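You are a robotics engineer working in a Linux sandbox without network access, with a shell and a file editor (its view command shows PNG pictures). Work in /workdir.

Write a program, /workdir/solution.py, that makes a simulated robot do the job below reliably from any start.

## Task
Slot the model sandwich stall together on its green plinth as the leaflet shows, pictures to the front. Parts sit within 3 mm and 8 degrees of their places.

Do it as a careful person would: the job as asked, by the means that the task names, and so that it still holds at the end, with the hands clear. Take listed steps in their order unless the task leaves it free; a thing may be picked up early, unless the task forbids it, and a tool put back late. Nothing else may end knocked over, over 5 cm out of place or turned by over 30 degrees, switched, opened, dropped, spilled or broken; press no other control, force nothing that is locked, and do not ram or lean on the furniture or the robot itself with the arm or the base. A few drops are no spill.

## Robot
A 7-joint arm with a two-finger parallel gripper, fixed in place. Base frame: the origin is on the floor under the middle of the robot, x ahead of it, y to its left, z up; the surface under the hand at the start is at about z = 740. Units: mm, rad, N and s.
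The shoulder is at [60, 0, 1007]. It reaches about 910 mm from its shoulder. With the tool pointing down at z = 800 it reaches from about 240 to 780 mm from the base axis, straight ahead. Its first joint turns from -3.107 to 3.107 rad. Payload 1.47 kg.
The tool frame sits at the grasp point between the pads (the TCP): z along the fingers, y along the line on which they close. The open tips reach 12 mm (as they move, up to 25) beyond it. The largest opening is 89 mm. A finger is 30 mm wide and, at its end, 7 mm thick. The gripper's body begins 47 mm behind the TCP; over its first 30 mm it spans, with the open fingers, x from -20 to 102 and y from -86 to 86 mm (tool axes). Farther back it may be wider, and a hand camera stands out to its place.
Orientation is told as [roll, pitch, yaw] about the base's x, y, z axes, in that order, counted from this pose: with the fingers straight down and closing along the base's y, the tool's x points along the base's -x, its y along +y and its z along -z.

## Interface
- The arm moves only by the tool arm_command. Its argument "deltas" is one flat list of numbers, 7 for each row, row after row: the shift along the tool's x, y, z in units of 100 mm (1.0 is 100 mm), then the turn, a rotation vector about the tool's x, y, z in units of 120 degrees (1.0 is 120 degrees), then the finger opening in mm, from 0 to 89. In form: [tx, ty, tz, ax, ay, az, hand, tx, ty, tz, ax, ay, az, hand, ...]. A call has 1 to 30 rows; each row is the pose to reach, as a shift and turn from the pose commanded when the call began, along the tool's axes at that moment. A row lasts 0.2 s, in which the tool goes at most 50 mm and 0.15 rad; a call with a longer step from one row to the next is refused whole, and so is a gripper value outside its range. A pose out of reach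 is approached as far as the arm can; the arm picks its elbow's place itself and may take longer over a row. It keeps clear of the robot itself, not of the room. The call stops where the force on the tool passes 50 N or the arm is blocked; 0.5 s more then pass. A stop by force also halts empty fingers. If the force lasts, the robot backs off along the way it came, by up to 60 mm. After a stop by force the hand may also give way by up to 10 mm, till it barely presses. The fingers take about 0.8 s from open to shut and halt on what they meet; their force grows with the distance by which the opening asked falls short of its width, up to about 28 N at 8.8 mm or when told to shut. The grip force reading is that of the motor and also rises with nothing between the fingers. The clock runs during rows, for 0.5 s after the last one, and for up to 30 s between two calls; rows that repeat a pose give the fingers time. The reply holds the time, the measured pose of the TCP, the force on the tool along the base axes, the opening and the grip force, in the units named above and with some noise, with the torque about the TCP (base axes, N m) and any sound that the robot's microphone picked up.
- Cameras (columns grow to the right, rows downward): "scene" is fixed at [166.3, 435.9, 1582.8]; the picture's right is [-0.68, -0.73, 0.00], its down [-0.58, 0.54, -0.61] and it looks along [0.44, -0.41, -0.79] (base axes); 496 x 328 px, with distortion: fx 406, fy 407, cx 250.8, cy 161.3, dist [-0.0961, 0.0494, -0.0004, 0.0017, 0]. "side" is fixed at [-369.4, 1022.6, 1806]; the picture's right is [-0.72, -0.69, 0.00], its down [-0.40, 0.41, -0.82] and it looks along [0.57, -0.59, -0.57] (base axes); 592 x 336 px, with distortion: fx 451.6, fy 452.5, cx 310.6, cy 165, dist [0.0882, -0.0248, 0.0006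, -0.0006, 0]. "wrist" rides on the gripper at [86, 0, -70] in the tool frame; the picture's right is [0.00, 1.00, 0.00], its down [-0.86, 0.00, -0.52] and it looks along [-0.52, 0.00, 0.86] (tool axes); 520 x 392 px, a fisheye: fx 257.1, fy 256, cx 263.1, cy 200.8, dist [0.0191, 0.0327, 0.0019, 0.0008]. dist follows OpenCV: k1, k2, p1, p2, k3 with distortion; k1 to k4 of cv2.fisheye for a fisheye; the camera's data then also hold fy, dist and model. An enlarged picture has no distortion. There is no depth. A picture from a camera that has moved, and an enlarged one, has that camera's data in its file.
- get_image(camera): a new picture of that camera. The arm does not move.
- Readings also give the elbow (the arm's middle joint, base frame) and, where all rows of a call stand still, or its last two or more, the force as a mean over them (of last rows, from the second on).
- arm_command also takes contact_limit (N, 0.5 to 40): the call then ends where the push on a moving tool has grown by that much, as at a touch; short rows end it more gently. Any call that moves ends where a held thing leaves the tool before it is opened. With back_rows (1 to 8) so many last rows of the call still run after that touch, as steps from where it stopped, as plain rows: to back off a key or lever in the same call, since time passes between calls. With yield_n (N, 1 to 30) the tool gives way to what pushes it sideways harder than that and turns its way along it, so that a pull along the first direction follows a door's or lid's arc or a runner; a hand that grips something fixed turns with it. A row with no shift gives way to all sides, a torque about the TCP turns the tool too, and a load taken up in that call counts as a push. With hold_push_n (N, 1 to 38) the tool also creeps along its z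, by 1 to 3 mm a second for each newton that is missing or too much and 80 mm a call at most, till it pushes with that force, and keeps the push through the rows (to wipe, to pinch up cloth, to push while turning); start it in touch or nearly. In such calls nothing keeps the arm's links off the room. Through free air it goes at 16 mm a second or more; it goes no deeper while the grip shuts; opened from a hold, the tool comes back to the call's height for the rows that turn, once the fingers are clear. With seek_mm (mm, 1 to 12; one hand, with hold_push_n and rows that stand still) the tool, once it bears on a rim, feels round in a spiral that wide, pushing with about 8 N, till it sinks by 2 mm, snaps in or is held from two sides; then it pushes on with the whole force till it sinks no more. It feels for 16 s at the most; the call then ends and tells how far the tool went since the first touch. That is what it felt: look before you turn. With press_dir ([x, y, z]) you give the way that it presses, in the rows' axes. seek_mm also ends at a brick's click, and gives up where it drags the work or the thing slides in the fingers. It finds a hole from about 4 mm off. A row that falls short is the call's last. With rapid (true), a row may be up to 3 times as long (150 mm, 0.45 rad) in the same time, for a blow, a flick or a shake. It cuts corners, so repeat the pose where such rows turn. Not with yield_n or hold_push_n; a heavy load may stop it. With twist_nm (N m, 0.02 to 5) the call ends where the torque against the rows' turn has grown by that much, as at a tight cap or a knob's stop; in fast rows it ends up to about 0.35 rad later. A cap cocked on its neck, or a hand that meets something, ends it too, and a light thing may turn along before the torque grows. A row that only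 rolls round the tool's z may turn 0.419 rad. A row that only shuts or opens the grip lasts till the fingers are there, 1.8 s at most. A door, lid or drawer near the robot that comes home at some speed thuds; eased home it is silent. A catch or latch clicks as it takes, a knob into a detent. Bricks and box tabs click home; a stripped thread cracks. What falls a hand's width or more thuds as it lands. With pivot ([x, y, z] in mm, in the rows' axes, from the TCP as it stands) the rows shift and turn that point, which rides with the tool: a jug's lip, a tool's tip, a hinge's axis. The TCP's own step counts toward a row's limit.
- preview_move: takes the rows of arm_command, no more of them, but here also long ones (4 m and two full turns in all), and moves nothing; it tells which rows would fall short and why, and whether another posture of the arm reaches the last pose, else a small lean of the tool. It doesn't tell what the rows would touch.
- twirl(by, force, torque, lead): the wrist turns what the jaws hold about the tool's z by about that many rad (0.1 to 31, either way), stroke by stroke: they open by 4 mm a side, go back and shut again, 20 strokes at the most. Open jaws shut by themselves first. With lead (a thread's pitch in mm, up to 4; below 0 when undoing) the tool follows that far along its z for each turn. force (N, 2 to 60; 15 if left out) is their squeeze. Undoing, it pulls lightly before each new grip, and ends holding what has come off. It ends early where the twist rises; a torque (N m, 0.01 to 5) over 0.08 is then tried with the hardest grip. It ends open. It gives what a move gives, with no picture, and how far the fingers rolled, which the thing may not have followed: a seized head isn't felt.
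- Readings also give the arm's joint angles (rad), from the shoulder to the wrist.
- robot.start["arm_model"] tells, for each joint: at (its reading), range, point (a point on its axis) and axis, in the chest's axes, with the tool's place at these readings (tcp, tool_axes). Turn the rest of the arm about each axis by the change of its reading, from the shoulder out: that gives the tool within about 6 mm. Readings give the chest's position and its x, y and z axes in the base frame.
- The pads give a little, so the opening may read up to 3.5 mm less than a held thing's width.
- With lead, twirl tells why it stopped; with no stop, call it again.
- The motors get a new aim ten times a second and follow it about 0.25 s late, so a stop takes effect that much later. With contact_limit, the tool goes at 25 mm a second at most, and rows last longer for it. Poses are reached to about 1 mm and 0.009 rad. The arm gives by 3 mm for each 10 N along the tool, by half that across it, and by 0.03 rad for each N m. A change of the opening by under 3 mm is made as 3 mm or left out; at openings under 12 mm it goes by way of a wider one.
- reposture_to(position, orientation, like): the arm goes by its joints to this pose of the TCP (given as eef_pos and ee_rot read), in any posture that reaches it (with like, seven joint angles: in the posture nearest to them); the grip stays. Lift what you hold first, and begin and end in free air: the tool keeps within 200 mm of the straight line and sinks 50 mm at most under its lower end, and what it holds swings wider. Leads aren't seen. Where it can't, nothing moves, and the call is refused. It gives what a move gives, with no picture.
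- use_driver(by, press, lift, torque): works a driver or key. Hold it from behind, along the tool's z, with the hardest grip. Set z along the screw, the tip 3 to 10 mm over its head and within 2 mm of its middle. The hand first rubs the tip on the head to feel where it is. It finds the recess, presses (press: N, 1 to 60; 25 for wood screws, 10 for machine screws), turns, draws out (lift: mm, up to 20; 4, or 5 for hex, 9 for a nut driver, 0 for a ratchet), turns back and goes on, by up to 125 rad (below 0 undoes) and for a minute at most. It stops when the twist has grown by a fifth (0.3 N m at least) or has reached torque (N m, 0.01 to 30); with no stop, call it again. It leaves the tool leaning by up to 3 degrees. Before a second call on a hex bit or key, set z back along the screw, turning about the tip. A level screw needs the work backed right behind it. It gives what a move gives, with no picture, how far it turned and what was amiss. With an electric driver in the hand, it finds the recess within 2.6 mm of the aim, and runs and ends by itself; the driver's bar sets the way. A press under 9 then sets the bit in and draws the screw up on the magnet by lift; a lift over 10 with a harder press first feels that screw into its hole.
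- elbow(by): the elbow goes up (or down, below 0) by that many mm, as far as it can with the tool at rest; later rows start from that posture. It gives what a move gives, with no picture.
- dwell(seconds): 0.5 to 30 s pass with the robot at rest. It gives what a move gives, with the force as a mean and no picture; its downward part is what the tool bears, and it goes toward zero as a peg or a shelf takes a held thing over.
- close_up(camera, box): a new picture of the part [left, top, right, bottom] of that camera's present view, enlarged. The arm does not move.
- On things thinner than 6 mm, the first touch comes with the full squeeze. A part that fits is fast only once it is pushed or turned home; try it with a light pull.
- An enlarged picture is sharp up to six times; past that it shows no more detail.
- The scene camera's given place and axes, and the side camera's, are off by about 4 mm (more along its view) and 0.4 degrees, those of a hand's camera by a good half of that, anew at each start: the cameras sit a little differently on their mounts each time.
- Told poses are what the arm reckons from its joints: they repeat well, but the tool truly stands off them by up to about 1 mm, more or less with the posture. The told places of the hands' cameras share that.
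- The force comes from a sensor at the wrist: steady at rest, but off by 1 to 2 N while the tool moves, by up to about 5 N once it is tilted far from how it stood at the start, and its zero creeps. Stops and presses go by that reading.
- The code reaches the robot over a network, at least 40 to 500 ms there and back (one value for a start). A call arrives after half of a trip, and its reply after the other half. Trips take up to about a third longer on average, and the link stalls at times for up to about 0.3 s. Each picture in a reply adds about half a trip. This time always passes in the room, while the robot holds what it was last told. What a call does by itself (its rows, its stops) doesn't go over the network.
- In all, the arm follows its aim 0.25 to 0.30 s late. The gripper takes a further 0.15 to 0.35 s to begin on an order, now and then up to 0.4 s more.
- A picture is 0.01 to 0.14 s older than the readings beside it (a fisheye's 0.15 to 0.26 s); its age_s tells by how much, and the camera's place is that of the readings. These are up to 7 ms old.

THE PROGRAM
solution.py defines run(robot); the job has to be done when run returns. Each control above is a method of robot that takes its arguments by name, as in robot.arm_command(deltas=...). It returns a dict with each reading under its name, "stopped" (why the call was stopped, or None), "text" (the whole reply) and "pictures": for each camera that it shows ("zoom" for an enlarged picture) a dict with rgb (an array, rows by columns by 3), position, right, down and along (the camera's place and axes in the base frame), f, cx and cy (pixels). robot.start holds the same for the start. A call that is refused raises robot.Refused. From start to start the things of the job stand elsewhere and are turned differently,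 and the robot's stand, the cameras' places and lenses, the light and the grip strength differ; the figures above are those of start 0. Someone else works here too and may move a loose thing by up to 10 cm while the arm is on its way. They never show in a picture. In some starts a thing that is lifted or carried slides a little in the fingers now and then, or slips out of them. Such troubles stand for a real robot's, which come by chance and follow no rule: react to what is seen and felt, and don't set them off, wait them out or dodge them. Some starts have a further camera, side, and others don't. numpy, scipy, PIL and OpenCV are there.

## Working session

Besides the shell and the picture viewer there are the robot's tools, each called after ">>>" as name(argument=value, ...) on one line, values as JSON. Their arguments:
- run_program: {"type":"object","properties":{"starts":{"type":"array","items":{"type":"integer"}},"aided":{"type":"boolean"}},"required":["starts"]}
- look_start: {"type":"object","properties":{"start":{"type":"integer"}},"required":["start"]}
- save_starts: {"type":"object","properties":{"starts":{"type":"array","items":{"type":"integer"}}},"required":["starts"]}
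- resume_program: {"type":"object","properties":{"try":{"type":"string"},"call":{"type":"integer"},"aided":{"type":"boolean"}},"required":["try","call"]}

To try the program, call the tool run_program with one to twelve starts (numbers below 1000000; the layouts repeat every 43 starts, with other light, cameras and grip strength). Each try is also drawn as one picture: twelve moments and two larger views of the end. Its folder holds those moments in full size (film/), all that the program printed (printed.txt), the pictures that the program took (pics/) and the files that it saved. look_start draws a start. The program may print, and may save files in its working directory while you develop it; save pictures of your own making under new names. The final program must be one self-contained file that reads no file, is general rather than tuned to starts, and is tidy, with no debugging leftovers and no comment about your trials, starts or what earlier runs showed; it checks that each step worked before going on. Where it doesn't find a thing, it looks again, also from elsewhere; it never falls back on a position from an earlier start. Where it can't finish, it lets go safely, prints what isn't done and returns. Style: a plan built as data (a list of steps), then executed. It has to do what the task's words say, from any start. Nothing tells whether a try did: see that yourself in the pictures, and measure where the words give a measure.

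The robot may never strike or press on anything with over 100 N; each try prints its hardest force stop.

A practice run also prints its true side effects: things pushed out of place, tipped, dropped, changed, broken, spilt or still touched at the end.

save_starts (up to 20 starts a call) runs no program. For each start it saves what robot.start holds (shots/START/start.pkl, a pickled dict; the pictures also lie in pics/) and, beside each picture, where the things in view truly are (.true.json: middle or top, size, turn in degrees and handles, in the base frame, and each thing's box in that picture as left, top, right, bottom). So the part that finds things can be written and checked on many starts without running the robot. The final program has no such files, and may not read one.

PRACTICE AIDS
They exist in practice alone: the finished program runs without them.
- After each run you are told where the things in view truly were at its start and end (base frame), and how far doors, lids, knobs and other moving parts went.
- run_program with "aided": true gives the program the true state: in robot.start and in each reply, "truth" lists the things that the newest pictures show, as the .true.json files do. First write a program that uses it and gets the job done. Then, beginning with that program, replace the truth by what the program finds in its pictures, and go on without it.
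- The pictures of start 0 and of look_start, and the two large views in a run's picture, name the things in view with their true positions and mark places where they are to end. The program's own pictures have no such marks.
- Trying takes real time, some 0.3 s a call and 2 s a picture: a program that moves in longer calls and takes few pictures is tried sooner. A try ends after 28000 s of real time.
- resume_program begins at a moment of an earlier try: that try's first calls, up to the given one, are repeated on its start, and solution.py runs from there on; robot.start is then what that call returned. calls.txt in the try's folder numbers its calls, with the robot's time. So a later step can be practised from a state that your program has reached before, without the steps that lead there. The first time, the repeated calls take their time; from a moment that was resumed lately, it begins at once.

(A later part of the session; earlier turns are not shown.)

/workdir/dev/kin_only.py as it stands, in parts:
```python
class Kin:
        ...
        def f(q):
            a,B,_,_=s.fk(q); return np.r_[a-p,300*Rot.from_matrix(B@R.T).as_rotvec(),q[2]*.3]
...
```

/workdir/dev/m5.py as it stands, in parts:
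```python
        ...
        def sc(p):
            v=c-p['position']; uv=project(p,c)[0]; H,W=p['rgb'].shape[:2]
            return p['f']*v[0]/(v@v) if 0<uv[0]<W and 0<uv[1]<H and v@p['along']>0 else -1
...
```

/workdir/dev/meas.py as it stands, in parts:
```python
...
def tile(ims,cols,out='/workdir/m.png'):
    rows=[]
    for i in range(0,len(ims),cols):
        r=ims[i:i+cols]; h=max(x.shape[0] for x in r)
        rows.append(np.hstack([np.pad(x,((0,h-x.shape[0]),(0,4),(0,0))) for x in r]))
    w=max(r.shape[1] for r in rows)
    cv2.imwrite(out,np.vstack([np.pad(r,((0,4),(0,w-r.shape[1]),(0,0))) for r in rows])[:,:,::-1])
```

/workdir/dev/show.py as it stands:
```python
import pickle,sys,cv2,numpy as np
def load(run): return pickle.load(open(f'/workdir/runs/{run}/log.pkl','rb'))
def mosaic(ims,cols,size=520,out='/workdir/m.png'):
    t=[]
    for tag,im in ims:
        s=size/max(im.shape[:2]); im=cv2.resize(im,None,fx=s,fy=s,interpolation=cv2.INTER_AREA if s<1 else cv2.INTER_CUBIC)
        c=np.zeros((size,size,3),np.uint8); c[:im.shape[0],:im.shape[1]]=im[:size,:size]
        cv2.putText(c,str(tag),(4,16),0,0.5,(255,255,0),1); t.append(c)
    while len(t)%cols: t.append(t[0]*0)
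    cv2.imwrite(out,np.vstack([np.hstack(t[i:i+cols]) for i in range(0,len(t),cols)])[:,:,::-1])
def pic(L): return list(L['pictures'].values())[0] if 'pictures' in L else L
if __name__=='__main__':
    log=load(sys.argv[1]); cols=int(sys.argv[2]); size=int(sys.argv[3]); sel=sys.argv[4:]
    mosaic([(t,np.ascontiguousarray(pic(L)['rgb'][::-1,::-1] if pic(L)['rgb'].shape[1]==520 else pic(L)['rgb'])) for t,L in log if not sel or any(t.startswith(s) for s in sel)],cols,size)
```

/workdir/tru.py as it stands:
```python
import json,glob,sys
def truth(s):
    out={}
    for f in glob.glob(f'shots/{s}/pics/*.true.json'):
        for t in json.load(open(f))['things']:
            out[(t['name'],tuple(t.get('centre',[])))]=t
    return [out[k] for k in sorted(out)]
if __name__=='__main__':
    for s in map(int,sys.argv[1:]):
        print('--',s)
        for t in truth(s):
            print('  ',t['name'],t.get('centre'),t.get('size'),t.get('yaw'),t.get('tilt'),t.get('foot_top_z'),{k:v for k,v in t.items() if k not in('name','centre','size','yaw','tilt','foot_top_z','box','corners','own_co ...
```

View /workdir/m.png

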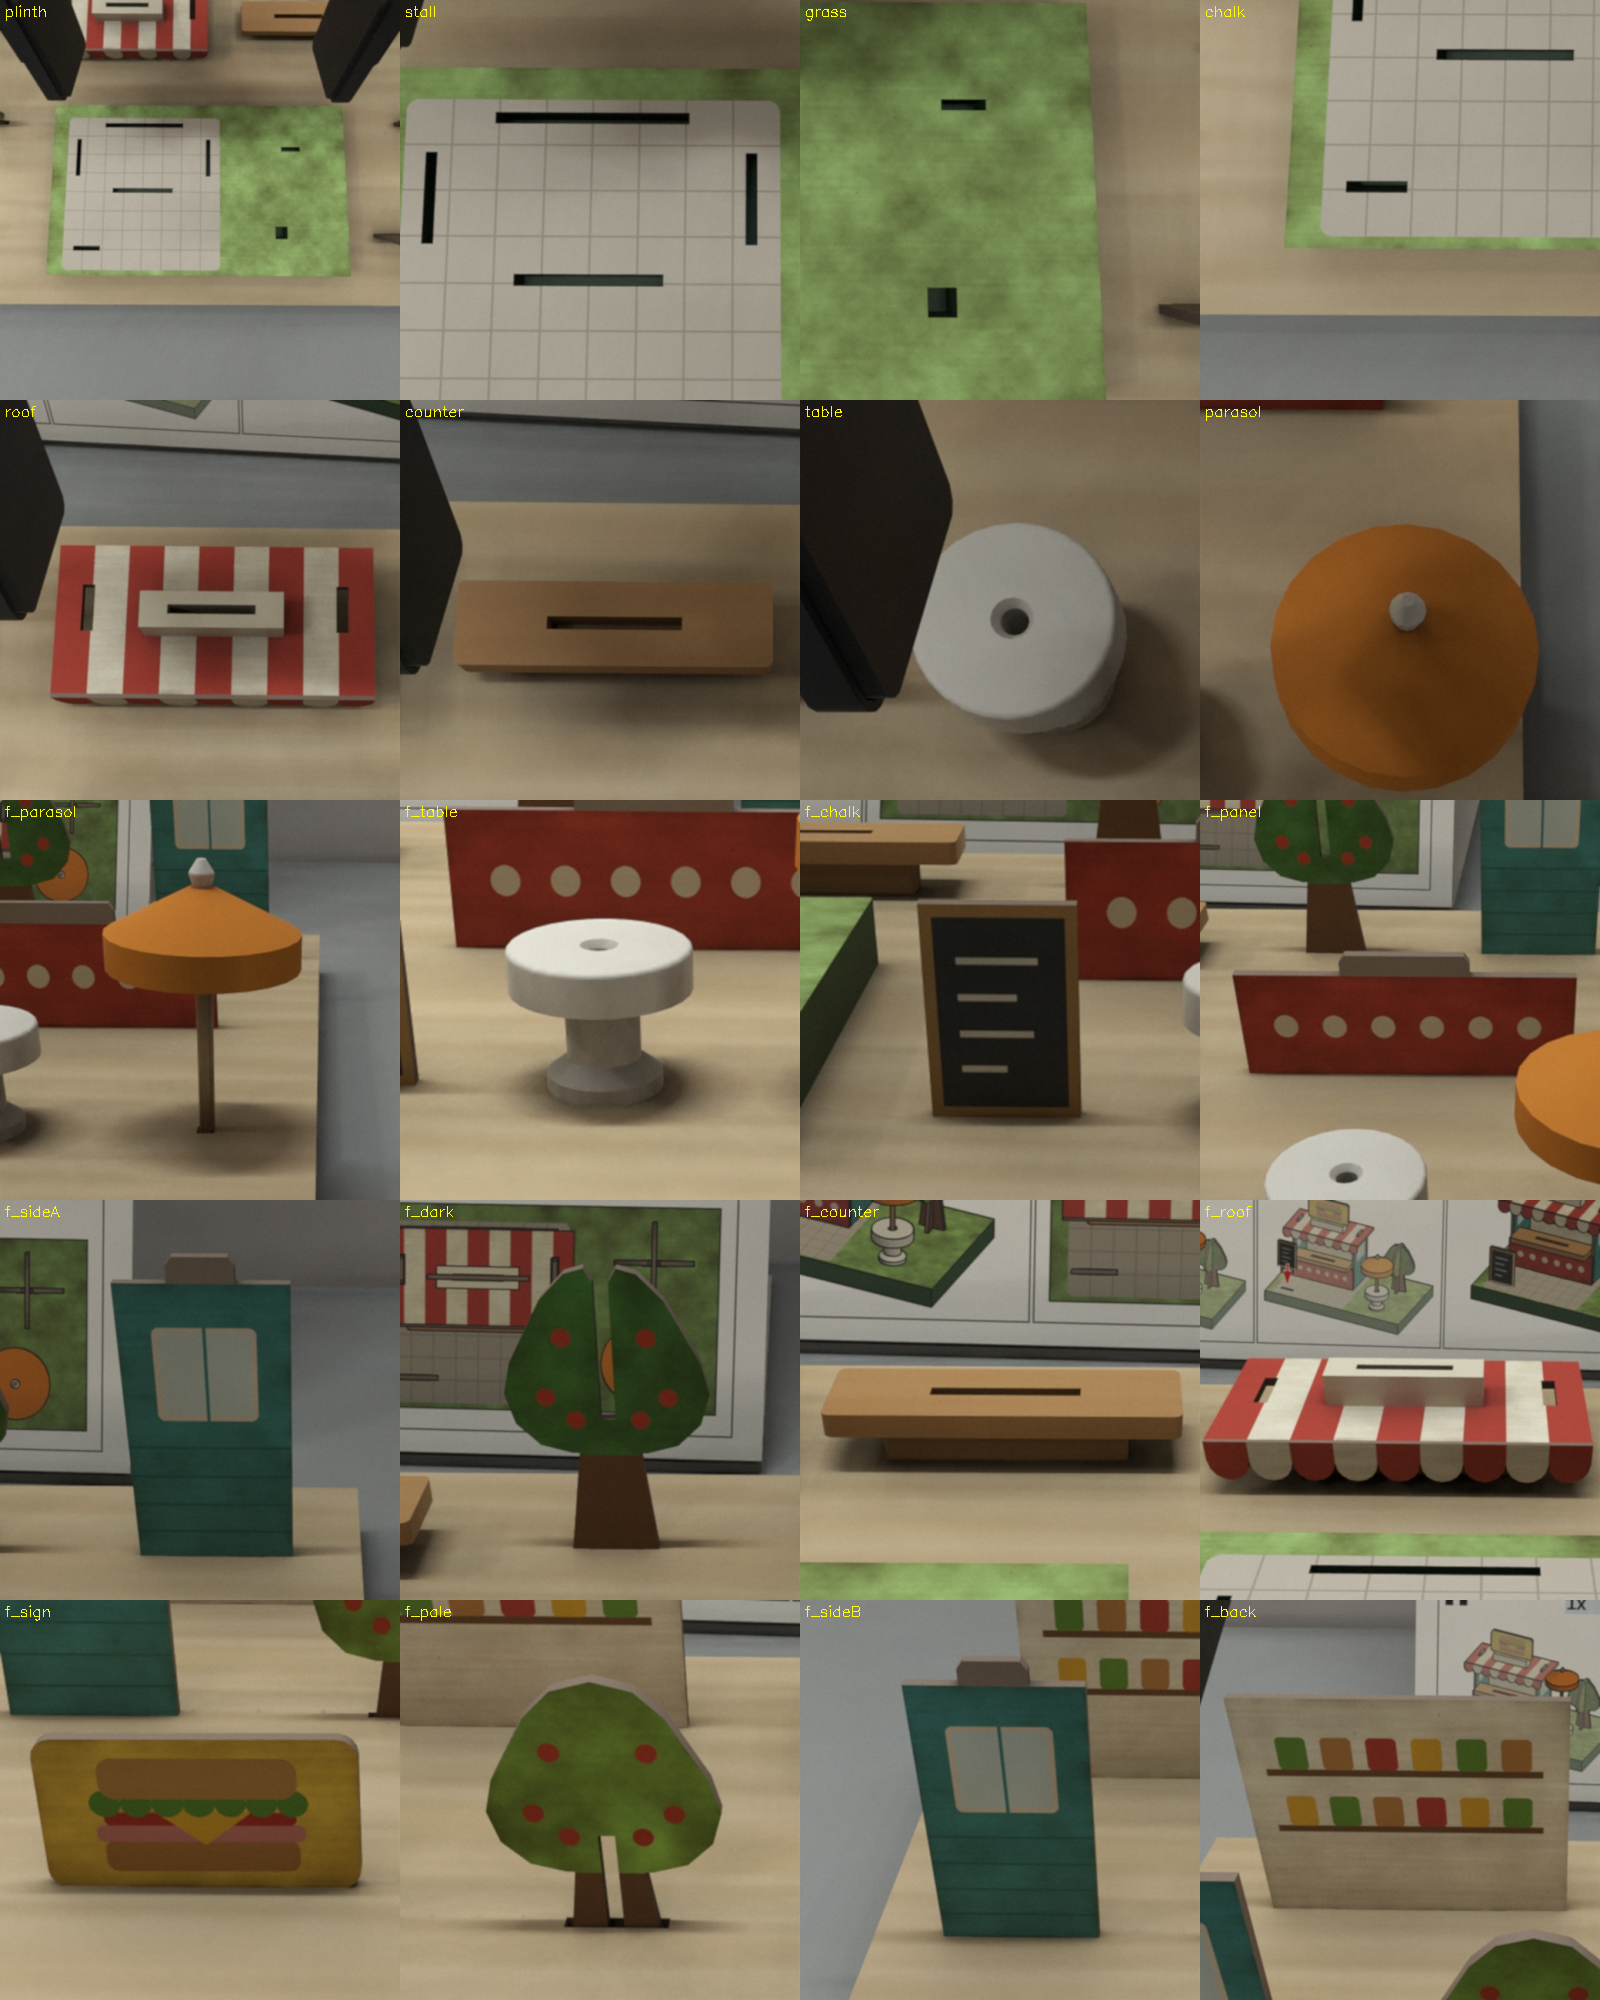

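```bash
cd /workdir && python3 dev/show.py 007_start2 5 320; cp m.png m2.png; python3 - <<'E'
import sys; sys.path.insert(0,'/workdir/dev')
from show import *
ims=[]
for r in ['009_start8','009_start26']:
    ims+=[(t,np.ascontiguousarray(pic(L)['rgb'])) for t,L in load(r)]
print([t for t,_ in ims])
mosaic(ims[:20],5,320)
E
```

```text
['table', 'table', 'table', 'parasol', 'parasol', 'parasol', 'gripy3', 'gripyall', 'gripx3', 'gripx36', 'gripx60', 'gripx89', 'gripxall', 'table', 'table', 'table', 'parasol', 'parasol', 'parasol']
```

View /workdir/m2.png

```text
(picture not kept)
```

View /workdir/m.png

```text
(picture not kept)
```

```bash
mkdir -p /workdir/src && cd /workdir/src && cat > 1_shapes.py <<'E'
"""Slots the model sandwich stall together on its plinth, in the leaflet's order.

Every thing has a model of edges and convex solids. The edges are fitted to enlarged
pictures to tell where it is; the solids tell what hides it and where the hand has room.
Lengths are in mm and angles in degrees. Poses are 4 x 4 matrices.
"""
import functools
import itertools
from dataclasses import dataclass

import cv2
import numpy as np
from scipy.ndimage import gaussian_filter1d, maximum_filter
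from scipy.spatial import ConvexHull
from scipy.spatial.transform import Rotation

norm = np.linalg.norm
UP = np.array([0.0, 0.0, 1.0])


class Trouble(Exception):
    """A step did not work as it should."""


# ---------------------------------------------------------------- poses

def pose(shift=(0, 0, 0), turn=(0, 0, 0)):
    """The pose with this shift and this rotation vector."""
    result = np.eye(4)
    result[:3, :3] = cv2.Rodrigues(np.radians(np.asarray(turn, float)))[0]
    result[:3, 3] = shift
    return result


def at(x, y, z):
    return pose((x, y, z))


def rx(angle):
    return pose(turn=(angle, 0, 0))


def ry(angle):
    return pose(turn=(0, angle, 0))


def rz(angle):
    return pose(turn=(0, 0, angle))


def frame(origin, *axes):
    result = pose(origin)
    result[:3, :3] = Rotation.from_matrix(np.column_stack(axes)).as_matrix()
    return result


def inv(a):
    result = np.eye(4)
    result[:3, :3] = a[:3, :3].T
    result[:3, 3] = -a[:3, 3] @ a[:3, :3]
    return result


def apply(a, points):
    return np.asarray(points, float) @ a[:3, :3].T + a[:3, 3]


def turn_of(a):
    return Rotation.from_matrix(a[:3, :3]).as_rotvec(degrees=True)


def apart(a, b):
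    """The distance and the angle between two poses."""
    return norm(a[:3, 3] - b[:3, 3]), norm(turn_of(inv(a) @ b))


def between(a, b, share):
    step = inv(a) @ b
    return a @ pose(step[:3, 3] * share, turn_of(step) * share)


def unit(v):
    return v / np.maximum(norm(v, axis=-1, keepdims=True), 1e-9)


def angle_between(u, v):
    return np.degrees(np.arccos(np.clip(unit(u) @ unit(v), -1, 1)))


def swing(u, v):
    """The least rotation that takes direction u to direction v."""
    return pose(turn=unit(np.cross(u, v)) * angle_between(u, v))


# ---------------------------------------------------------------- shapes

def along(a, b, spacing, least=2):
    """Points spread evenly between a and b."""
    count = max(least, int(norm(b - a) / spacing))
    return a + np.outer((np.arange(count) + 0.5) / count, b - a)


class Shape:
    """Convex solids, each given by its corners, and the edges that show in pictures.

    An edge is (start, end, dark), where dark points to its darker side or is zero.
    A turned shape also has a profile of (radius, z), which gives its outline in each view.
    """

    def __init__(self, solids=(), edges=(), profile=()):
        self.solids = [np.array(corners, float) for corners in solids]
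        self.edges, self.profile = list(edges), profile

    def __add__(self, other):
        return Shape(self.solids + other.solids, self.edges + other.edges, self.profile)

    @functools.cached_property
    def hulls(self):
        return [ConvexHull(corners) for corners in self.solids]

    @functools.cached_property
    def planes(self):
        """The faces of all solids, and the index at which each solid's faces begin."""
        faces = [np.unique(hull.equations.round(5), axis=0) for hull in self.hulls]
        return np.vstack(faces), np.cumsum([0] + [len(f) for f in faces[:-1]])

    @functools.cached_property
    def skin(self):
        """Points along the creases of the solids."""
        points = list(self.solids)
        for hull in self.hulls:
            for i, k in itertools.product(range(len(hull.simplices)), range(3)):
                j = hull.neighbors[i, k]
                a, b = hull.points[np.delete(hull.simplices[i], k)]
                creased = hull.equations[i, :3] @ hull.equations[j, :3] < 0.999
                if i < j and creased and norm(b - a) > 6:
                    points.append(along(a, b, max(4.5, norm(b - a) / 14), 1))
        return np.vstack(points)

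    @functools.cached_property
    def centre(self):
        corners = np.vstack(self.solids)
        return (corners.min(0) + corners.max(0)) / 2

    @functools.cached_property
    def radius(self):
        return norm(np.vstack(self.solids) - self.centre, axis=1).max()

    @functools.cached_property
    def fixed_marks(self):
        return self.marks_of(self.edges)

    @staticmethod
    def marks_of(edges):
        """Rows of point, direction, dark side and edge length, spread along the edges."""
        rows = [np.zeros((0, 10))]
        for a, b, dark in edges:
            points = along(a, b, 1.0)
            rest = np.r_[unit(b - a), dark, norm(b - a)]
            rows.append(np.c_[points, np.tile(rest, (len(points), 1))])
        return np.vstack(rows)

    def marks(self, eye):
        """The marks on the edges, with those on the outline as seen from the eye."""
        limbs = []
        for (r0, z0), (r1, z1) in zip(self.profile, self.profile[1:]):
            if abs(z1 - z0) < 2.5:
                continue
            reach = (r0 + (r1 - r0) * (eye[2] - z0) / (z1 - z0)) / max(norm(eye[:2]), 1e-6)
            for side in (-1, 1) if abs(reach) < 1 else ():
                w = np.arctan2(eye[1], eye[0]) + side * np.arccos(reach)
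                out = np.array([np.cos(w), np.sin(w), 0])
                limbs.append((r0 * out + z0 * UP, r1 * out + z1 * UP, np.zeros(3)))
        return np.vstack([self.fixed_marks, self.marks_of(limbs)])

    def distance(self, points):
        """How far each point is outside the solids, or less near their corners."""
        planes, starts = self.planes
        heights = points @ planes[:, :3].T + planes[:, 3]
        return np.maximum.reduceat(heights, starts, axis=1).min(1)

    def hides(self, eye, points, grow):
        """Which points the solids, grown by that much, hide from the eye."""
        planes, starts = self.planes
        height = planes[:, :3] @ eye + planes[:, 3] - grow
        slope = (points - eye) @ planes[:, :3].T
        slope[slope == 0] = 1e-9
        crossing = -height / slope
        enter = np.maximum.reduceat(np.where(slope < 0, crossing, 0.05), starts, axis=1)
        leave = np.minimum.reduceat(np.where(slope > 0, crossing, 1.0), starts, axis=1)
        return (np.maximum(enter, 0.05) < np.minimum(leave, 1.0)).any(1)


def loop(points, dark=False):
    """The edges round a flat polygon, whose inside may be dark."""
    points = np.array(points, float)
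    edges = []
    for a, b in zip(points, np.roll(points, -1, 0)):
        if norm(b - a) > 0.5:
            edges.append((a, b, dark * unit(points.mean(0) - (a + b) / 2)))
    return edges


def corners(xs, ys, zs):
    return np.array(list(itertools.product(xs, ys, zs)), float)


def oblong(x, y, z, length, width):
    return [(x + i * length / 2, y + j * width / 2, z)
            for i, j in ((-1, -1), (1, -1), (1, 1), (-1, 1))]


def circle(radius, z, sides):
    w = np.arange(sides) * 2 * np.pi / sides
    return np.c_[radius * np.cos(w), radius * np.sin(w), np.full(sides, z)]


def block(length, width, low, high, y=0.0, sharp=True):
    """A box; one with rounded corners shows no upright edges."""
    foot, top = (np.array(oblong(0, y, z, length, width), float) for z in (low, high))
    uprights = [(a, b, np.zeros(3)) for a, b in zip(foot, top)] if sharp else []
    return Shape([np.vstack([foot, top])], loop(foot) + loop(top) + uprights)


def slot(x, y, z, length, width, dark=True):
    return Shape(edges=loop(oblong(x, y, z, length, width), dark))


def plate(*pieces):
    """A 3 mm plate, from the (x, z) of its right half, in convex pieces from the bottom up."""
    half = [point for piece in pieces for point in piece]
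    outline = half + [(-x, z) for x, z in reversed(half)]
    front, back = (np.array([(x, y, z) for x, z in outline]) for y in (-1.5, 1.5))
    solids = [np.vstack([corners((-x, x), (-1.5, 1.5), (z,)) for x, z in piece])
              for piece in pieces]
    before, after = (unit(np.roll(front, k, 0) - front) for k in (1, -1))
    sharp = abs((before * after).sum(1)) < 0.5
    across = [(a, b, np.zeros(3)) for a, b in zip(front[sharp], back[sharp])]
    return Shape(solids, loop(front) + loop(back) + across)


def foot_tab(length):
    return [(length / 2 - 2, -10), (length / 2, -8), (length / 2, 0)]


def top_tab(length, z):
    return [(length / 2, z), (length / 2, z + 4), (length / 2 - 2, z + 6)]


def turned(*pieces):
    """A round shape, from its (radius, z) in convex pieces from the bottom up."""
    profile = [point for piece in pieces for point in piece]
    solids = [np.vstack([circle(r, z, 12) for r, z in piece]) for piece in pieces]
    rings = [edge for r, z in dict.fromkeys(profile) if r > 3
             for edge in loop(circle(r, z, 24))]
    return Shape(solids, rings, profile)


class Thing:
    """A shape at a pose, which is counted from its parent if it has one."""

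    def __init__(self, name, shape=None, local=None, parent=None):
        self.name, self.shape, self.local, self.parent = name, shape, local, parent

    def pose_given(self, known):
        """Its pose if the things in known had the poses told there."""
        if self in known:
            return known[self]
        return self.local if self.parent is None else self.parent.pose_given(known) @ self.local

    @property
    def pose(self):
        return self.pose_given({})

    @property
    def centre(self):
        return apply(self.pose, self.shape.centre)

    def rides_on(self, other):
        return self is other or (self.parent is not None and self.parent.rides_on(other))

    def put(self, where, parent=None):
        self.local = where if parent is None else inv(parent.pose) @ where
        self.parent = parent
E
cat > 2_kit.py <<'E'


# ---------------------------------------------------------------- the kit and the hand
# Seen from the front, a part's x goes right, its y back and its z up. Its origin is the
# middle of the face that it stands on; that of the plinth and the board is on top.

CROWN = [(7.5, 27), (16.5, 29.3), (22, 34.7), (24, 42), (22, 50), (14, 64), (8, 70)]
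TRUNK = [(11, 0), (7.5, 27)]
SIDE_WALL = plate(foot_tab(26), [(21, 0), (21, 74)], top_tab(16, 74))
SHAPES = {
    "board": block(560, 260, -16, 0),
    "plinth": (block(210, 120, -16, 0) + slot(-40, 45, 0, 56.5, 3.5)
               + slot(-86.5, 21.5, 0, 3.5, 26.5) + slot(6.5, 21.5, 0, 3.5, 26.5)
               + slot(-40, -2, 0, 42.5, 3.5) + slot(66, 28, 0, 13.5, 3.5)
               + slot(58, -31, 0, 8.5, 8.5) + slot(-78, -42, 0, 18.5, 3.5)),
    "back wall": plate(foot_tab(56), [(48, 0), (48, 74)]),
    "left wall": SIDE_WALL,
    "right wall": SIDE_WALL,
    "dotted panel": plate(foot_tab(42), [(48, 0), (48, 32)], top_tab(36, 32)),
    "counter": block(86, 24, 0, 6, sharp=False) + slot(0, 0, 6, 36.5, 3.5),
    "roof": (block(116, 58, 0, 3, y=-1) + block(50, 14, 3, 13) + slot(0, 0, 13, 30.5, 3.5)
             + slot(-46.5, 3.5, 3, 4.2, 17.2, False) + slot(46.5, 3.5, 3, 4.2, 17.2, False)
             + Shape([corners((-58, 58), (-30, -28), (-9, 3))])),
    "sign": plate(foot_tab(30),
                  [(27, 0), (29.8, 1.2), (31, 4), (31, 28), (29.8, 30.8), (27, 32)]),
    "dark tree": plate(foot_tab(13), TRUNK, CROWN + [(3.4, 71.2), (1.75, 68.5), (1.75, 36)]),
    "pale tree": plate([(1.75, 36), (1.75, 0)] + TRUNK, CROWN + [(0, 72)]),
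    "table": (turned([(3, -10), (4, -9), (4, 0)], [(11, 0), (11, 3), (7, 6)],
                     [(7, 6), (7, 19)], [(17, 19), (17, 27)])
              + Shape(edges=loop(circle(3.5, 27, 12)))),
    "parasol": turned([(0.6, 0), (2, 3), (2, 52)], [(23, 52), (23, 60), (2, 71)],
                      [(2, 71), (3, 73.5), (1, 77)]),
    "chalkboard": plate(foot_tab(18), [(14, 0), (14, 40)]),
}

# The parts board has a holder for each part.
HOLDERS = {
    "plinth": (0, -45, 16), "back wall": (-200, 90, 0), "left wall": (-240, 5, 0),
    "right wall": (240, 90, 0), "dotted panel": (200, 5, 0), "counter": (75, 85, 10),
    "roof": (-52, 85, 16), "sign": (-200, -80, 0), "dark tree": (165, 90, 0),
    "pale tree": (-160, 5, -12), "table": (195, -80, 0), "parasol": (253, -80, -12),
    "chalkboard": (145, -80, 0),
}

# The bench under the board, and the room behind it in which the leaflet stands.
SURROUNDINGS = Shape([
    corners((-1500, 1500), (-1500, 1500), (-100, -16)),
    np.vstack([corners((-330, 330), (138, 500), (-16,)), corners((-330, 330), (235, 500), (270,))]),
])


def tip_of(gap):
    """How far the fingertips reach beyond the TCP."""
    return np.interp(gap, (24, 36, 48, 62, 89), (25, 24.7, 23.4, 20.9, 12.4))


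@functools.lru_cache(maxsize=None)
def hand_shape(gap):
    """The fingers, the gripper's body, its camera and the wrist, in the tool frame."""
    tip, inner = tip_of(gap), gap / 2
    knuckle = np.interp(gap, (3, 36, 60, 89), (55, 68, 78, 87))
    solids, edges = [], []
    for side in (-1, 1):
        pad = side * inner, side * (inner + 6.5)
        solids += [
            np.vstack([corners((-16, 16), pad, (tip - 40, tip - 2)),
                       corners((-14, 14), pad, (tip,))]),
            corners((-8, 8), (pad[1], side * (inner + 14)), (tip - 45, tip - 8)),
            np.vstack([corners((-14, 14), (side * (inner + 3), side * (inner + 17)), (tip - 45,)),
                       corners((-14, 14), (side * 10, side * knuckle), (-37, -58))]),
        ]
    solids += [
        np.vstack([corners((-22, 28), (-52, 52), (-47,)), corners((-37, 37), (-52, 52), (-155,))]),
        corners((-57, -25), (-16, 16), (-80, -122)),
        np.vstack([corners((x,), (-13, 13), (z,))
                   for x, z in ((77, -76), (97, -65), (110, -88), (90, -100))]),
        np.vstack([corners((90,), (-6, 6), (-85, -100)), corners((30,), (-6, 6), (-115, -130))]),
        np.vstack([circle(42, -155, 8), circle(50, -290, 8)]),
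    ]
    return Shape(solids, edges)
E
cat > 3_vision.py <<'E'


# ---------------------------------------------------------------- vision

def told_pose(picture):
    return frame(picture["position"], picture["right"], picture["down"], picture["along"])


def pixels(lens, points):
    """Where points, given in a camera's frame, show in its picture."""
    x, y, z = np.moveaxis(points, -1, 0)
    if lens.get("model") == "fisheye":
        r = np.hypot(x, y) + 1e-9
        w = np.arctan2(r, z)
        scale = w * np.polyval([*lens["dist"][::-1], 1], w * w) / r
    else:
        scale = 1 / np.maximum(z, 1.0)
        if lens.get("model") == "radial":
            k1, k2 = lens["dist"][:2]
            scale = scale * np.polyval([k2, k1, 1], np.minimum((x * x + y * y) * scale**2, 1))
    return np.stack([lens["f"] * scale * x + lens["cx"],
                     lens.get("fy", lens["f"]) * scale * y + lens["cy"]], -1)


class View:
    """A picture, its camera, and how the hand stood when it was taken."""

    def __init__(self, picture, camera, hand):
        self.lens, self.camera = picture, camera
        self.hand, self.hand_shape, self.known = hand, hand.shape, {hand: hand.pose}
        self.rgb = np.ascontiguousarray(picture["rgb"], np.float32)
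        self.size = np.array(self.rgb.shape[1::-1])
        grain = self.rgb - cv2.GaussianBlur(self.rgb, (0, 0), 1.5)
        self.faint = 0.35 + 0.4 * np.median(abs(grain))

    def where(self, thing):
        return thing.pose_given(self.known)

    def shape_of(self, thing):
        return self.hand_shape if thing is self.hand else thing.shape

    @property
    def eye(self):
        return self.where(self.camera)[:3, 3]

    def project(self, points):
        return pixels(self.lens, apply(inv(self.where(self.camera)), points))

    def inside(self, spots, border):
        return ((spots > border) & (spots < self.size - 1 - border)).all(-1)

    def hidden(self, points, things):
        """Which of the points lie behind one of the things."""
        result = np.zeros(len(points), bool)
        for thing in things if len(points) else ():
            back = inv(self.where(thing))
            grow = 1.0 if thing is self.hand else -0.15
            result |= self.shape_of(thing).hides(apply(back, self.eye), apply(back, points), grow)
        return result

    def marks(self, thing, things, most):
        """The visible marks of a thing: their points, directions and dark sides."""
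        where = self.where(thing)
        marks = self.shape_of(thing).marks(apply(inv(where), self.eye))
        points = apply(where, marks[:, :3])
        ways, darks = marks[:, 3:6] @ where[:3, :3].T, marks[:, 6:9] @ where[:3, :3].T
        spots = self.project(points)
        stride = norm(self.project(points + ways) - spots, axis=1)
        keep = self.inside(spots, 4) & (stride * marks[:, 9] > 3.5)
        if thing is not self.hand:
            keep[keep] = ~self.hidden(points[keep], things)
        weight = keep * stride * np.clip(15 / marks[:, 9], 1, 1 if thing.shape.profile else 4)
        count = np.floor(np.cumsum(weight) / max(5.0, weight.sum() / most))
        keep &= np.diff(count, prepend=0) > 0
        return points[keep], ways[keep], darks[keep]

    def edges_across(self, points, ways, darks, span):
        """For each mark, the picture's edges within span pixels across it.

        Returns their offsets and strengths, and how the mark's own offset grows as it moves.
        """
        spots = self.project(points)
        tangent = unit(self.project(points + 0.1 * ways) - spots)
        normal = tangent[:, ::-1] * (1, -1)
        growth = np.stack([((self.project(points + 0.1 * axis) - spots) * normal).sum(1) / 0.1
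                           for axis in np.eye(3)], 1)
        steps = np.arange(-span - 3, span + 3.1, 0.5)
        grid = (spots[:, None, None] + steps[:, None] * normal[:, None, None]
                + np.arange(-2, 3)[:, None, None] * 1.2 * tangent[:, None, None])
        flat = grid.reshape(len(spots), -1, 2).astype(np.float32)
        colours = cv2.remap(self.rgb, flat, None, cv2.INTER_LINEAR, None, cv2.BORDER_REPLICATE)
        profile = colours.reshape(*grid.shape[:3], 3).mean(1)
        slope = 2 * gaussian_filter1d(profile, 2.2, axis=1, order=1, mode="nearest")
        grey = slope.mean(2)
        steep = np.sqrt(grey**2 + 4 * slope.var(2))
        wrong_way = grey * (growth * darks).sum(1)[:, None] > 0
        left, mid, right = steep[:, :-2], steep[:, 1:-1], steep[:, 2:]
        peak = (mid > left) & (mid >= right) & ~wrong_way[:, 1:-1] & (mid > self.faint)
        offsets = steps[1:-1] + 0.25 * (right - left) / np.maximum(2 * mid - left - right, 1e-6)
        strengths = peak * mid**2 / (mid**2 + (3 * self.faint)**2) * (1 + 0.1 * np.log1p(mid))
        best = np.argsort(-strengths, axis=1)[:, :max(3, int(span / 3))]
        return (np.take_along_axis(offsets, best, 1), np.take_along_axis(strengths, best, 1),
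                growth)


def pivot_of(thing):
    return np.zeros(3) if thing.shape is None else thing.shape.centre


def gather(views, shown, free, things, span):
    """The edges near all visible marks, and how the marks move with the free things."""
    found = []
    for view, thing in itertools.product(views, shown):
        points, ways, darks = view.marks(thing, things, 400 // len(views) ** 0.5)
        if not len(points):
            continue
        growth = view.edges_across(points, ways, darks, 1)[2]
        columns = []
        for mover, spread in free.items():
            where = view.where(mover)
            sign = int(thing.rides_on(mover)) - int(view.camera.rides_on(mover))
            lever = np.radians(np.cross(points - apply(where, pivot_of(mover)), growth))
            columns.append(sign * np.c_[growth @ where[:3, :3], lever @ where[:3, :3]] * spread)
        found.append((view, points, ways, darks, np.hstack(columns)))
    if not found:
        return None
    motion = np.vstack([f[4] for f in found])
    span = span or int(np.clip(2.7 * np.percentile(norm(motion, axis=1), 90), 6, 110))
    edges = [view.edges_across(points, ways, darks, span) for view, points, ways, darks, _ in found]
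    return np.vstack([e[0] for e in edges]), np.vstack([e[1] for e in edges]), motion, span


def matches(offsets, strengths, shifts, blur):
    """For marks shifted so, the weight of the best edge for each, and that edge's offset."""
    weights = strengths / (1 + ((offsets - shifts[..., None]) / blur) ** 2) ** 2
    best = weights.argmax(-1)
    return weights.max(-1), offsets[np.arange(len(offsets)), best]


def climb(offsets, strengths, motion, guesses, moved, blurs):
    """Improves each guess, a move in units of the spreads; returns the best of them."""
    worth = min(1.0, 60 / len(motion))
    for blur in blurs:
        weights, goals = matches(offsets, strengths, guesses @ motion.T, blur)
        pull = (weights * 4 * worth / blur**2)[..., None] * motion
        stiffness = pull.transpose(0, 2, 1) @ motion + np.eye(len(moved))
        guesses = np.linalg.solve(stiffness, ((goals[:, None] @ pull)[:, 0] - moved)[..., None])[..., 0]
    weights = matches(offsets, strengths, guesses @ motion.T, 2.0)[0]
    return guesses[np.argmax(worth * weights.sum(1) - 0.5 * ((guesses + moved) ** 2).sum(1))]


def likely_moves(offsets, strengths, motion, span):
    """The most promising of many random moves, and the blur that they are good to."""
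    blur = max(2.0, span / 12)
    shifts = np.arange(-span, span + 1.0)
    table = matches(offsets, strengths, np.repeat(shifts[:, None], len(motion), 1), 1.5 * blur)[0]
    table[[0, -1]] = 0
    random = np.random.default_rng(0)
    guesses = random.normal(size=(4000, motion.shape[1])) * random.uniform(0.2, 1.3, (4000, 1))
    for scatter in (0.25, 0.1, 0.0):
        rows = np.clip(np.rint(guesses @ motion.T) + span, 0, 2 * span).astype(int)
        score = (table[rows, np.arange(len(motion))].sum(1) * min(1.0, 60 / len(motion))
                 - 0.5 * (guesses**2).sum(1))
        best = guesses[np.argsort(-score)[:40]]
        if not scatter:
            return np.vstack([best[:20], np.zeros(motion.shape[1])]), blur
        guesses = np.repeat(best, 50, 0)
        guesses[1::2] += scatter * random.normal(size=guesses[1::2].shape)
        guesses = np.unique(guesses, axis=0)


def fit(views, shown, free, things):
    """Moves the free things till the edges of the shown ones match the pictures.

    free tells for each thing how far it may be off, along and about its own axes.
    Returns the share of the visible marks that then lie on an edge.
    """
    moved = np.zeros(6 * len(free))
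    for span in (None, 7, 4, 4):
        gathered = gather(views, shown, free, things, span)
        if gathered is None or len(gathered[0]) < 12:
            return 0.0
        offsets, strengths, motion, reach = gathered
        if span is None:
            guesses, blur = likely_moves(offsets, strengths, motion, reach)
            blurs = np.geomspace(1.5 * blur, 1.5, 8)
        else:
            guesses, blurs = np.zeros((1, len(moved))), np.geomspace(span / 2.5, 1.0, 5)
        step = climb(offsets, strengths, motion, guesses, moved, blurs)
        moved += step
        for (thing, spread), part in zip(free.items(), step.reshape(-1, 6)):
            pivot, change = pivot_of(thing), part * spread
            thing.local = thing.local @ pose(pivot + change[:3], change[3:]) @ pose(-pivot)
    return float(np.mean(matches(offsets, strengths, motion @ step, 2.0)[0] > 0.3))
E
cd /workdir && cat > dev/lib.py <<'E'
import sys,glob,pickle,time
sys.path.insert(0,'/workdir/dev'); sys.path.insert(0,'/workdir')
for _f in sorted(glob.glob('/workdir/src/[0-9]*.py')): exec(compile(open(_f).read(),_f,'exec'))
from show import load,pic,mosaic
from tru import truth
np.set_printoptions(precision=2,suppress=True,linewidth=170)
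def overlay(view,shown,things,scale=1):
    im=cv2.resize(view.rgb.astype(np.uint8),None,fx=scale,fy=scale,interpolation=cv2.INTER_CUBIC)
    for t in shown:
        p,w,d=view.marks(t,things,400)
        if not len(p): continue
        o,s,g=view.edges_across(p,w,d,4); wt=matches(o,s,np.zeros(len(p)),2.0)[0]
        for u,k in zip(view.project(p),wt):
            cv2.circle(im,tuple(np.rint(((u+.5)*scale-.5)*16).astype(int)),18,(0,255,255) if k>.3 else (255,0,255),-1,cv2.LINE_AA,4)
    return im
def six(T): return np.r_[T[:3,3],turn_of(T)]
E
cat > dev/v1.py <<'E'
from lib import *
st=pickle.load(open('/workdir/shots/2/start.pkl','rb'))
m=st['arm_model']; H0=frame(np.array(st['eef_pos']),*m['tool_axes'])
mount=inv(H0)@told_pose(st['pictures']['wrist']); print(six(mount))
hand=Thing('hand',hand_shape(89),H0); cam=Thing('wrist',None,mount.copy(),hand)
board=Thing('board',SHAPES['board'],at(595,65,756)@rz(-90))
T={n:Thing(n,SHAPES[n],at(*p),board) for n,p in HOLDERS.items()}
things=[hand,board,*T.values()]
V={}
for t,l in load('006_start2'):
    p=pic(l); hand.local=told_pose(p)@inv(mount); V[t]=View(p,cam,hand)
print({k:round(float(v.faint),2) for k,v in V.items()})
t0=time.time()
q=fit([V['plinth']],[T['plinth']],{cam:np.array([2.5]*3+[.3]*3)},things); print(q,six(inv(mount)@cam.local),time.time()-t0)
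q=fit(list(V.values()),[T['plinth'],T['roof'],T['counter'],T['right wall'],T['sign']],{cam:np.array([1]*3+[.3]*3)},things); print(q,six(inv(mount)@cam.local),time.time()-t0)
ims=[]
for tag,n in dict(plinth='plinth',stall='plinth',roof='roof',counter='counter',table='table',parasol='parasol',f_parasol='parasol',f_table='table',f_chalk='chalkboard',f_panel='dotted panel',f_sideA='right wall',f_dark='dark tree',f_counter='counter',f_roof='roof',f_sign='sign',f_pale='pale tree',f_sideB='left wall',f_back='back wall').items():
    th=T[n]; L=th.local.copy(); th.local=L@pose((2,-2,1),(1,1,2)); t0=time.time()
    q=fit([V[tag]],[th],{th:np.array([2.5,2.5,1,2,2,2])},things)
    print(tag,round(q,2),six(inv(L)@th.local),round(time.time()-t0,2)); ims.append((tag,overlay(V[tag],[th],things)[::-1,::-1])); th.local=L
mosaic([ims[i] for i in (2,3,6,7,11,13,15,17)],4,480)
E
cd dev && python3 v1.py
```

```text
[ 85.46   0.12 -70.34 -24.38 -24.28  87.54]
{'plinth': 0.75, 'stall': 0.75, 'grass': 0.68, 'chalk': 0.71, 'roof': 0.73, 'counter': 0.69, 'table': 0.67, 'parasol': 0.67, 'f_parasol': 0.7, 'f_table': 0.69, 'f_chalk': 0.72, 'f_panel': 0.73, 'f_sideA': 0.71, 'f_dark': 0.76, 'f_counter': 0.77, 'f_roof': 0.87, 'f_sign': 0.7, 'f_pale': 0.7, 'f_sideB': 0.7, 'f_back': 0.74}
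1.0 [ 0.4   1.02  2.1  -0.25 -0.07 -0.35] 0.20987510681152344
0.8546475358702433 [ 1.15  0.6   2.21 -0.31 -0.24 -0.48] 1.3590445518493652
plinth 1.0 [-0.05 -0.17 -0.14 -0.02 -0.13  0.1 ] 0.14
stall 1.0 [-0.14 -0.02  0.12 -0.09 -0.18  0.08] 0.11
roof 0.84 [ 0.26 -0.09 -0.62 -1.16 -0.04  0.1 ] 0.13
counter 0.98 [ 0.05 -0.71  0.11  0.07 -0.06  0.13] 0.11
table 0.76 [ 0.58 -0.23 -1.04 -0.51 -2.59  1.38] 0.09
parasol 0.85 [-1.38 -0.25  1.06 -0.29  1.33  0.17] 0.08
f_parasol 0.97 [-0.88  0.07  0.5  -0.49  1.14  0.87] 0.09
f_table 0.83 [-0.04  0.92 -0.32 -0.13 -0.16  1.99] 0.1
f_chalk 0.97 [-0.05 -0.87  0.53  0.57  0.02  1.37] 0.08
f_panel 0.97 [ 0.21 -0.73  0.28 -1.12 -0.36 -0.47] 0.09
f_sideA 0.99 [ 0.27  0.13 -0.05  0.08 -0.13  0.27] 0.1
f_dark 0.95 [-0.03 -0.48 -0.43 -0.94 -0.21 -0.13] 0.12
f_counter 0.99 [ 0.07 -0.24  0.03  0.16 -0.35 -0.35] 0.12
f_roof 0.83 [ 0.11  0.95  0.03 -1.19 -0.15 -0.03] 0.14
f_sign 0.98 [-0.36  0.19  0.57  0.56 -0.26  0.29] 0.1
f_pale 0.96 [-0.16 -0.15 -0.58 -0.88 -0.39 -0.35] 0.12
f_sideB 0.96 [-0.14 -0.19  0.5   0.23 -0.07  0.28] 0.11
f_back 0.99 [ 0.02 -0.03  0.42 -0.   -0.15  0.01] 0.12
```

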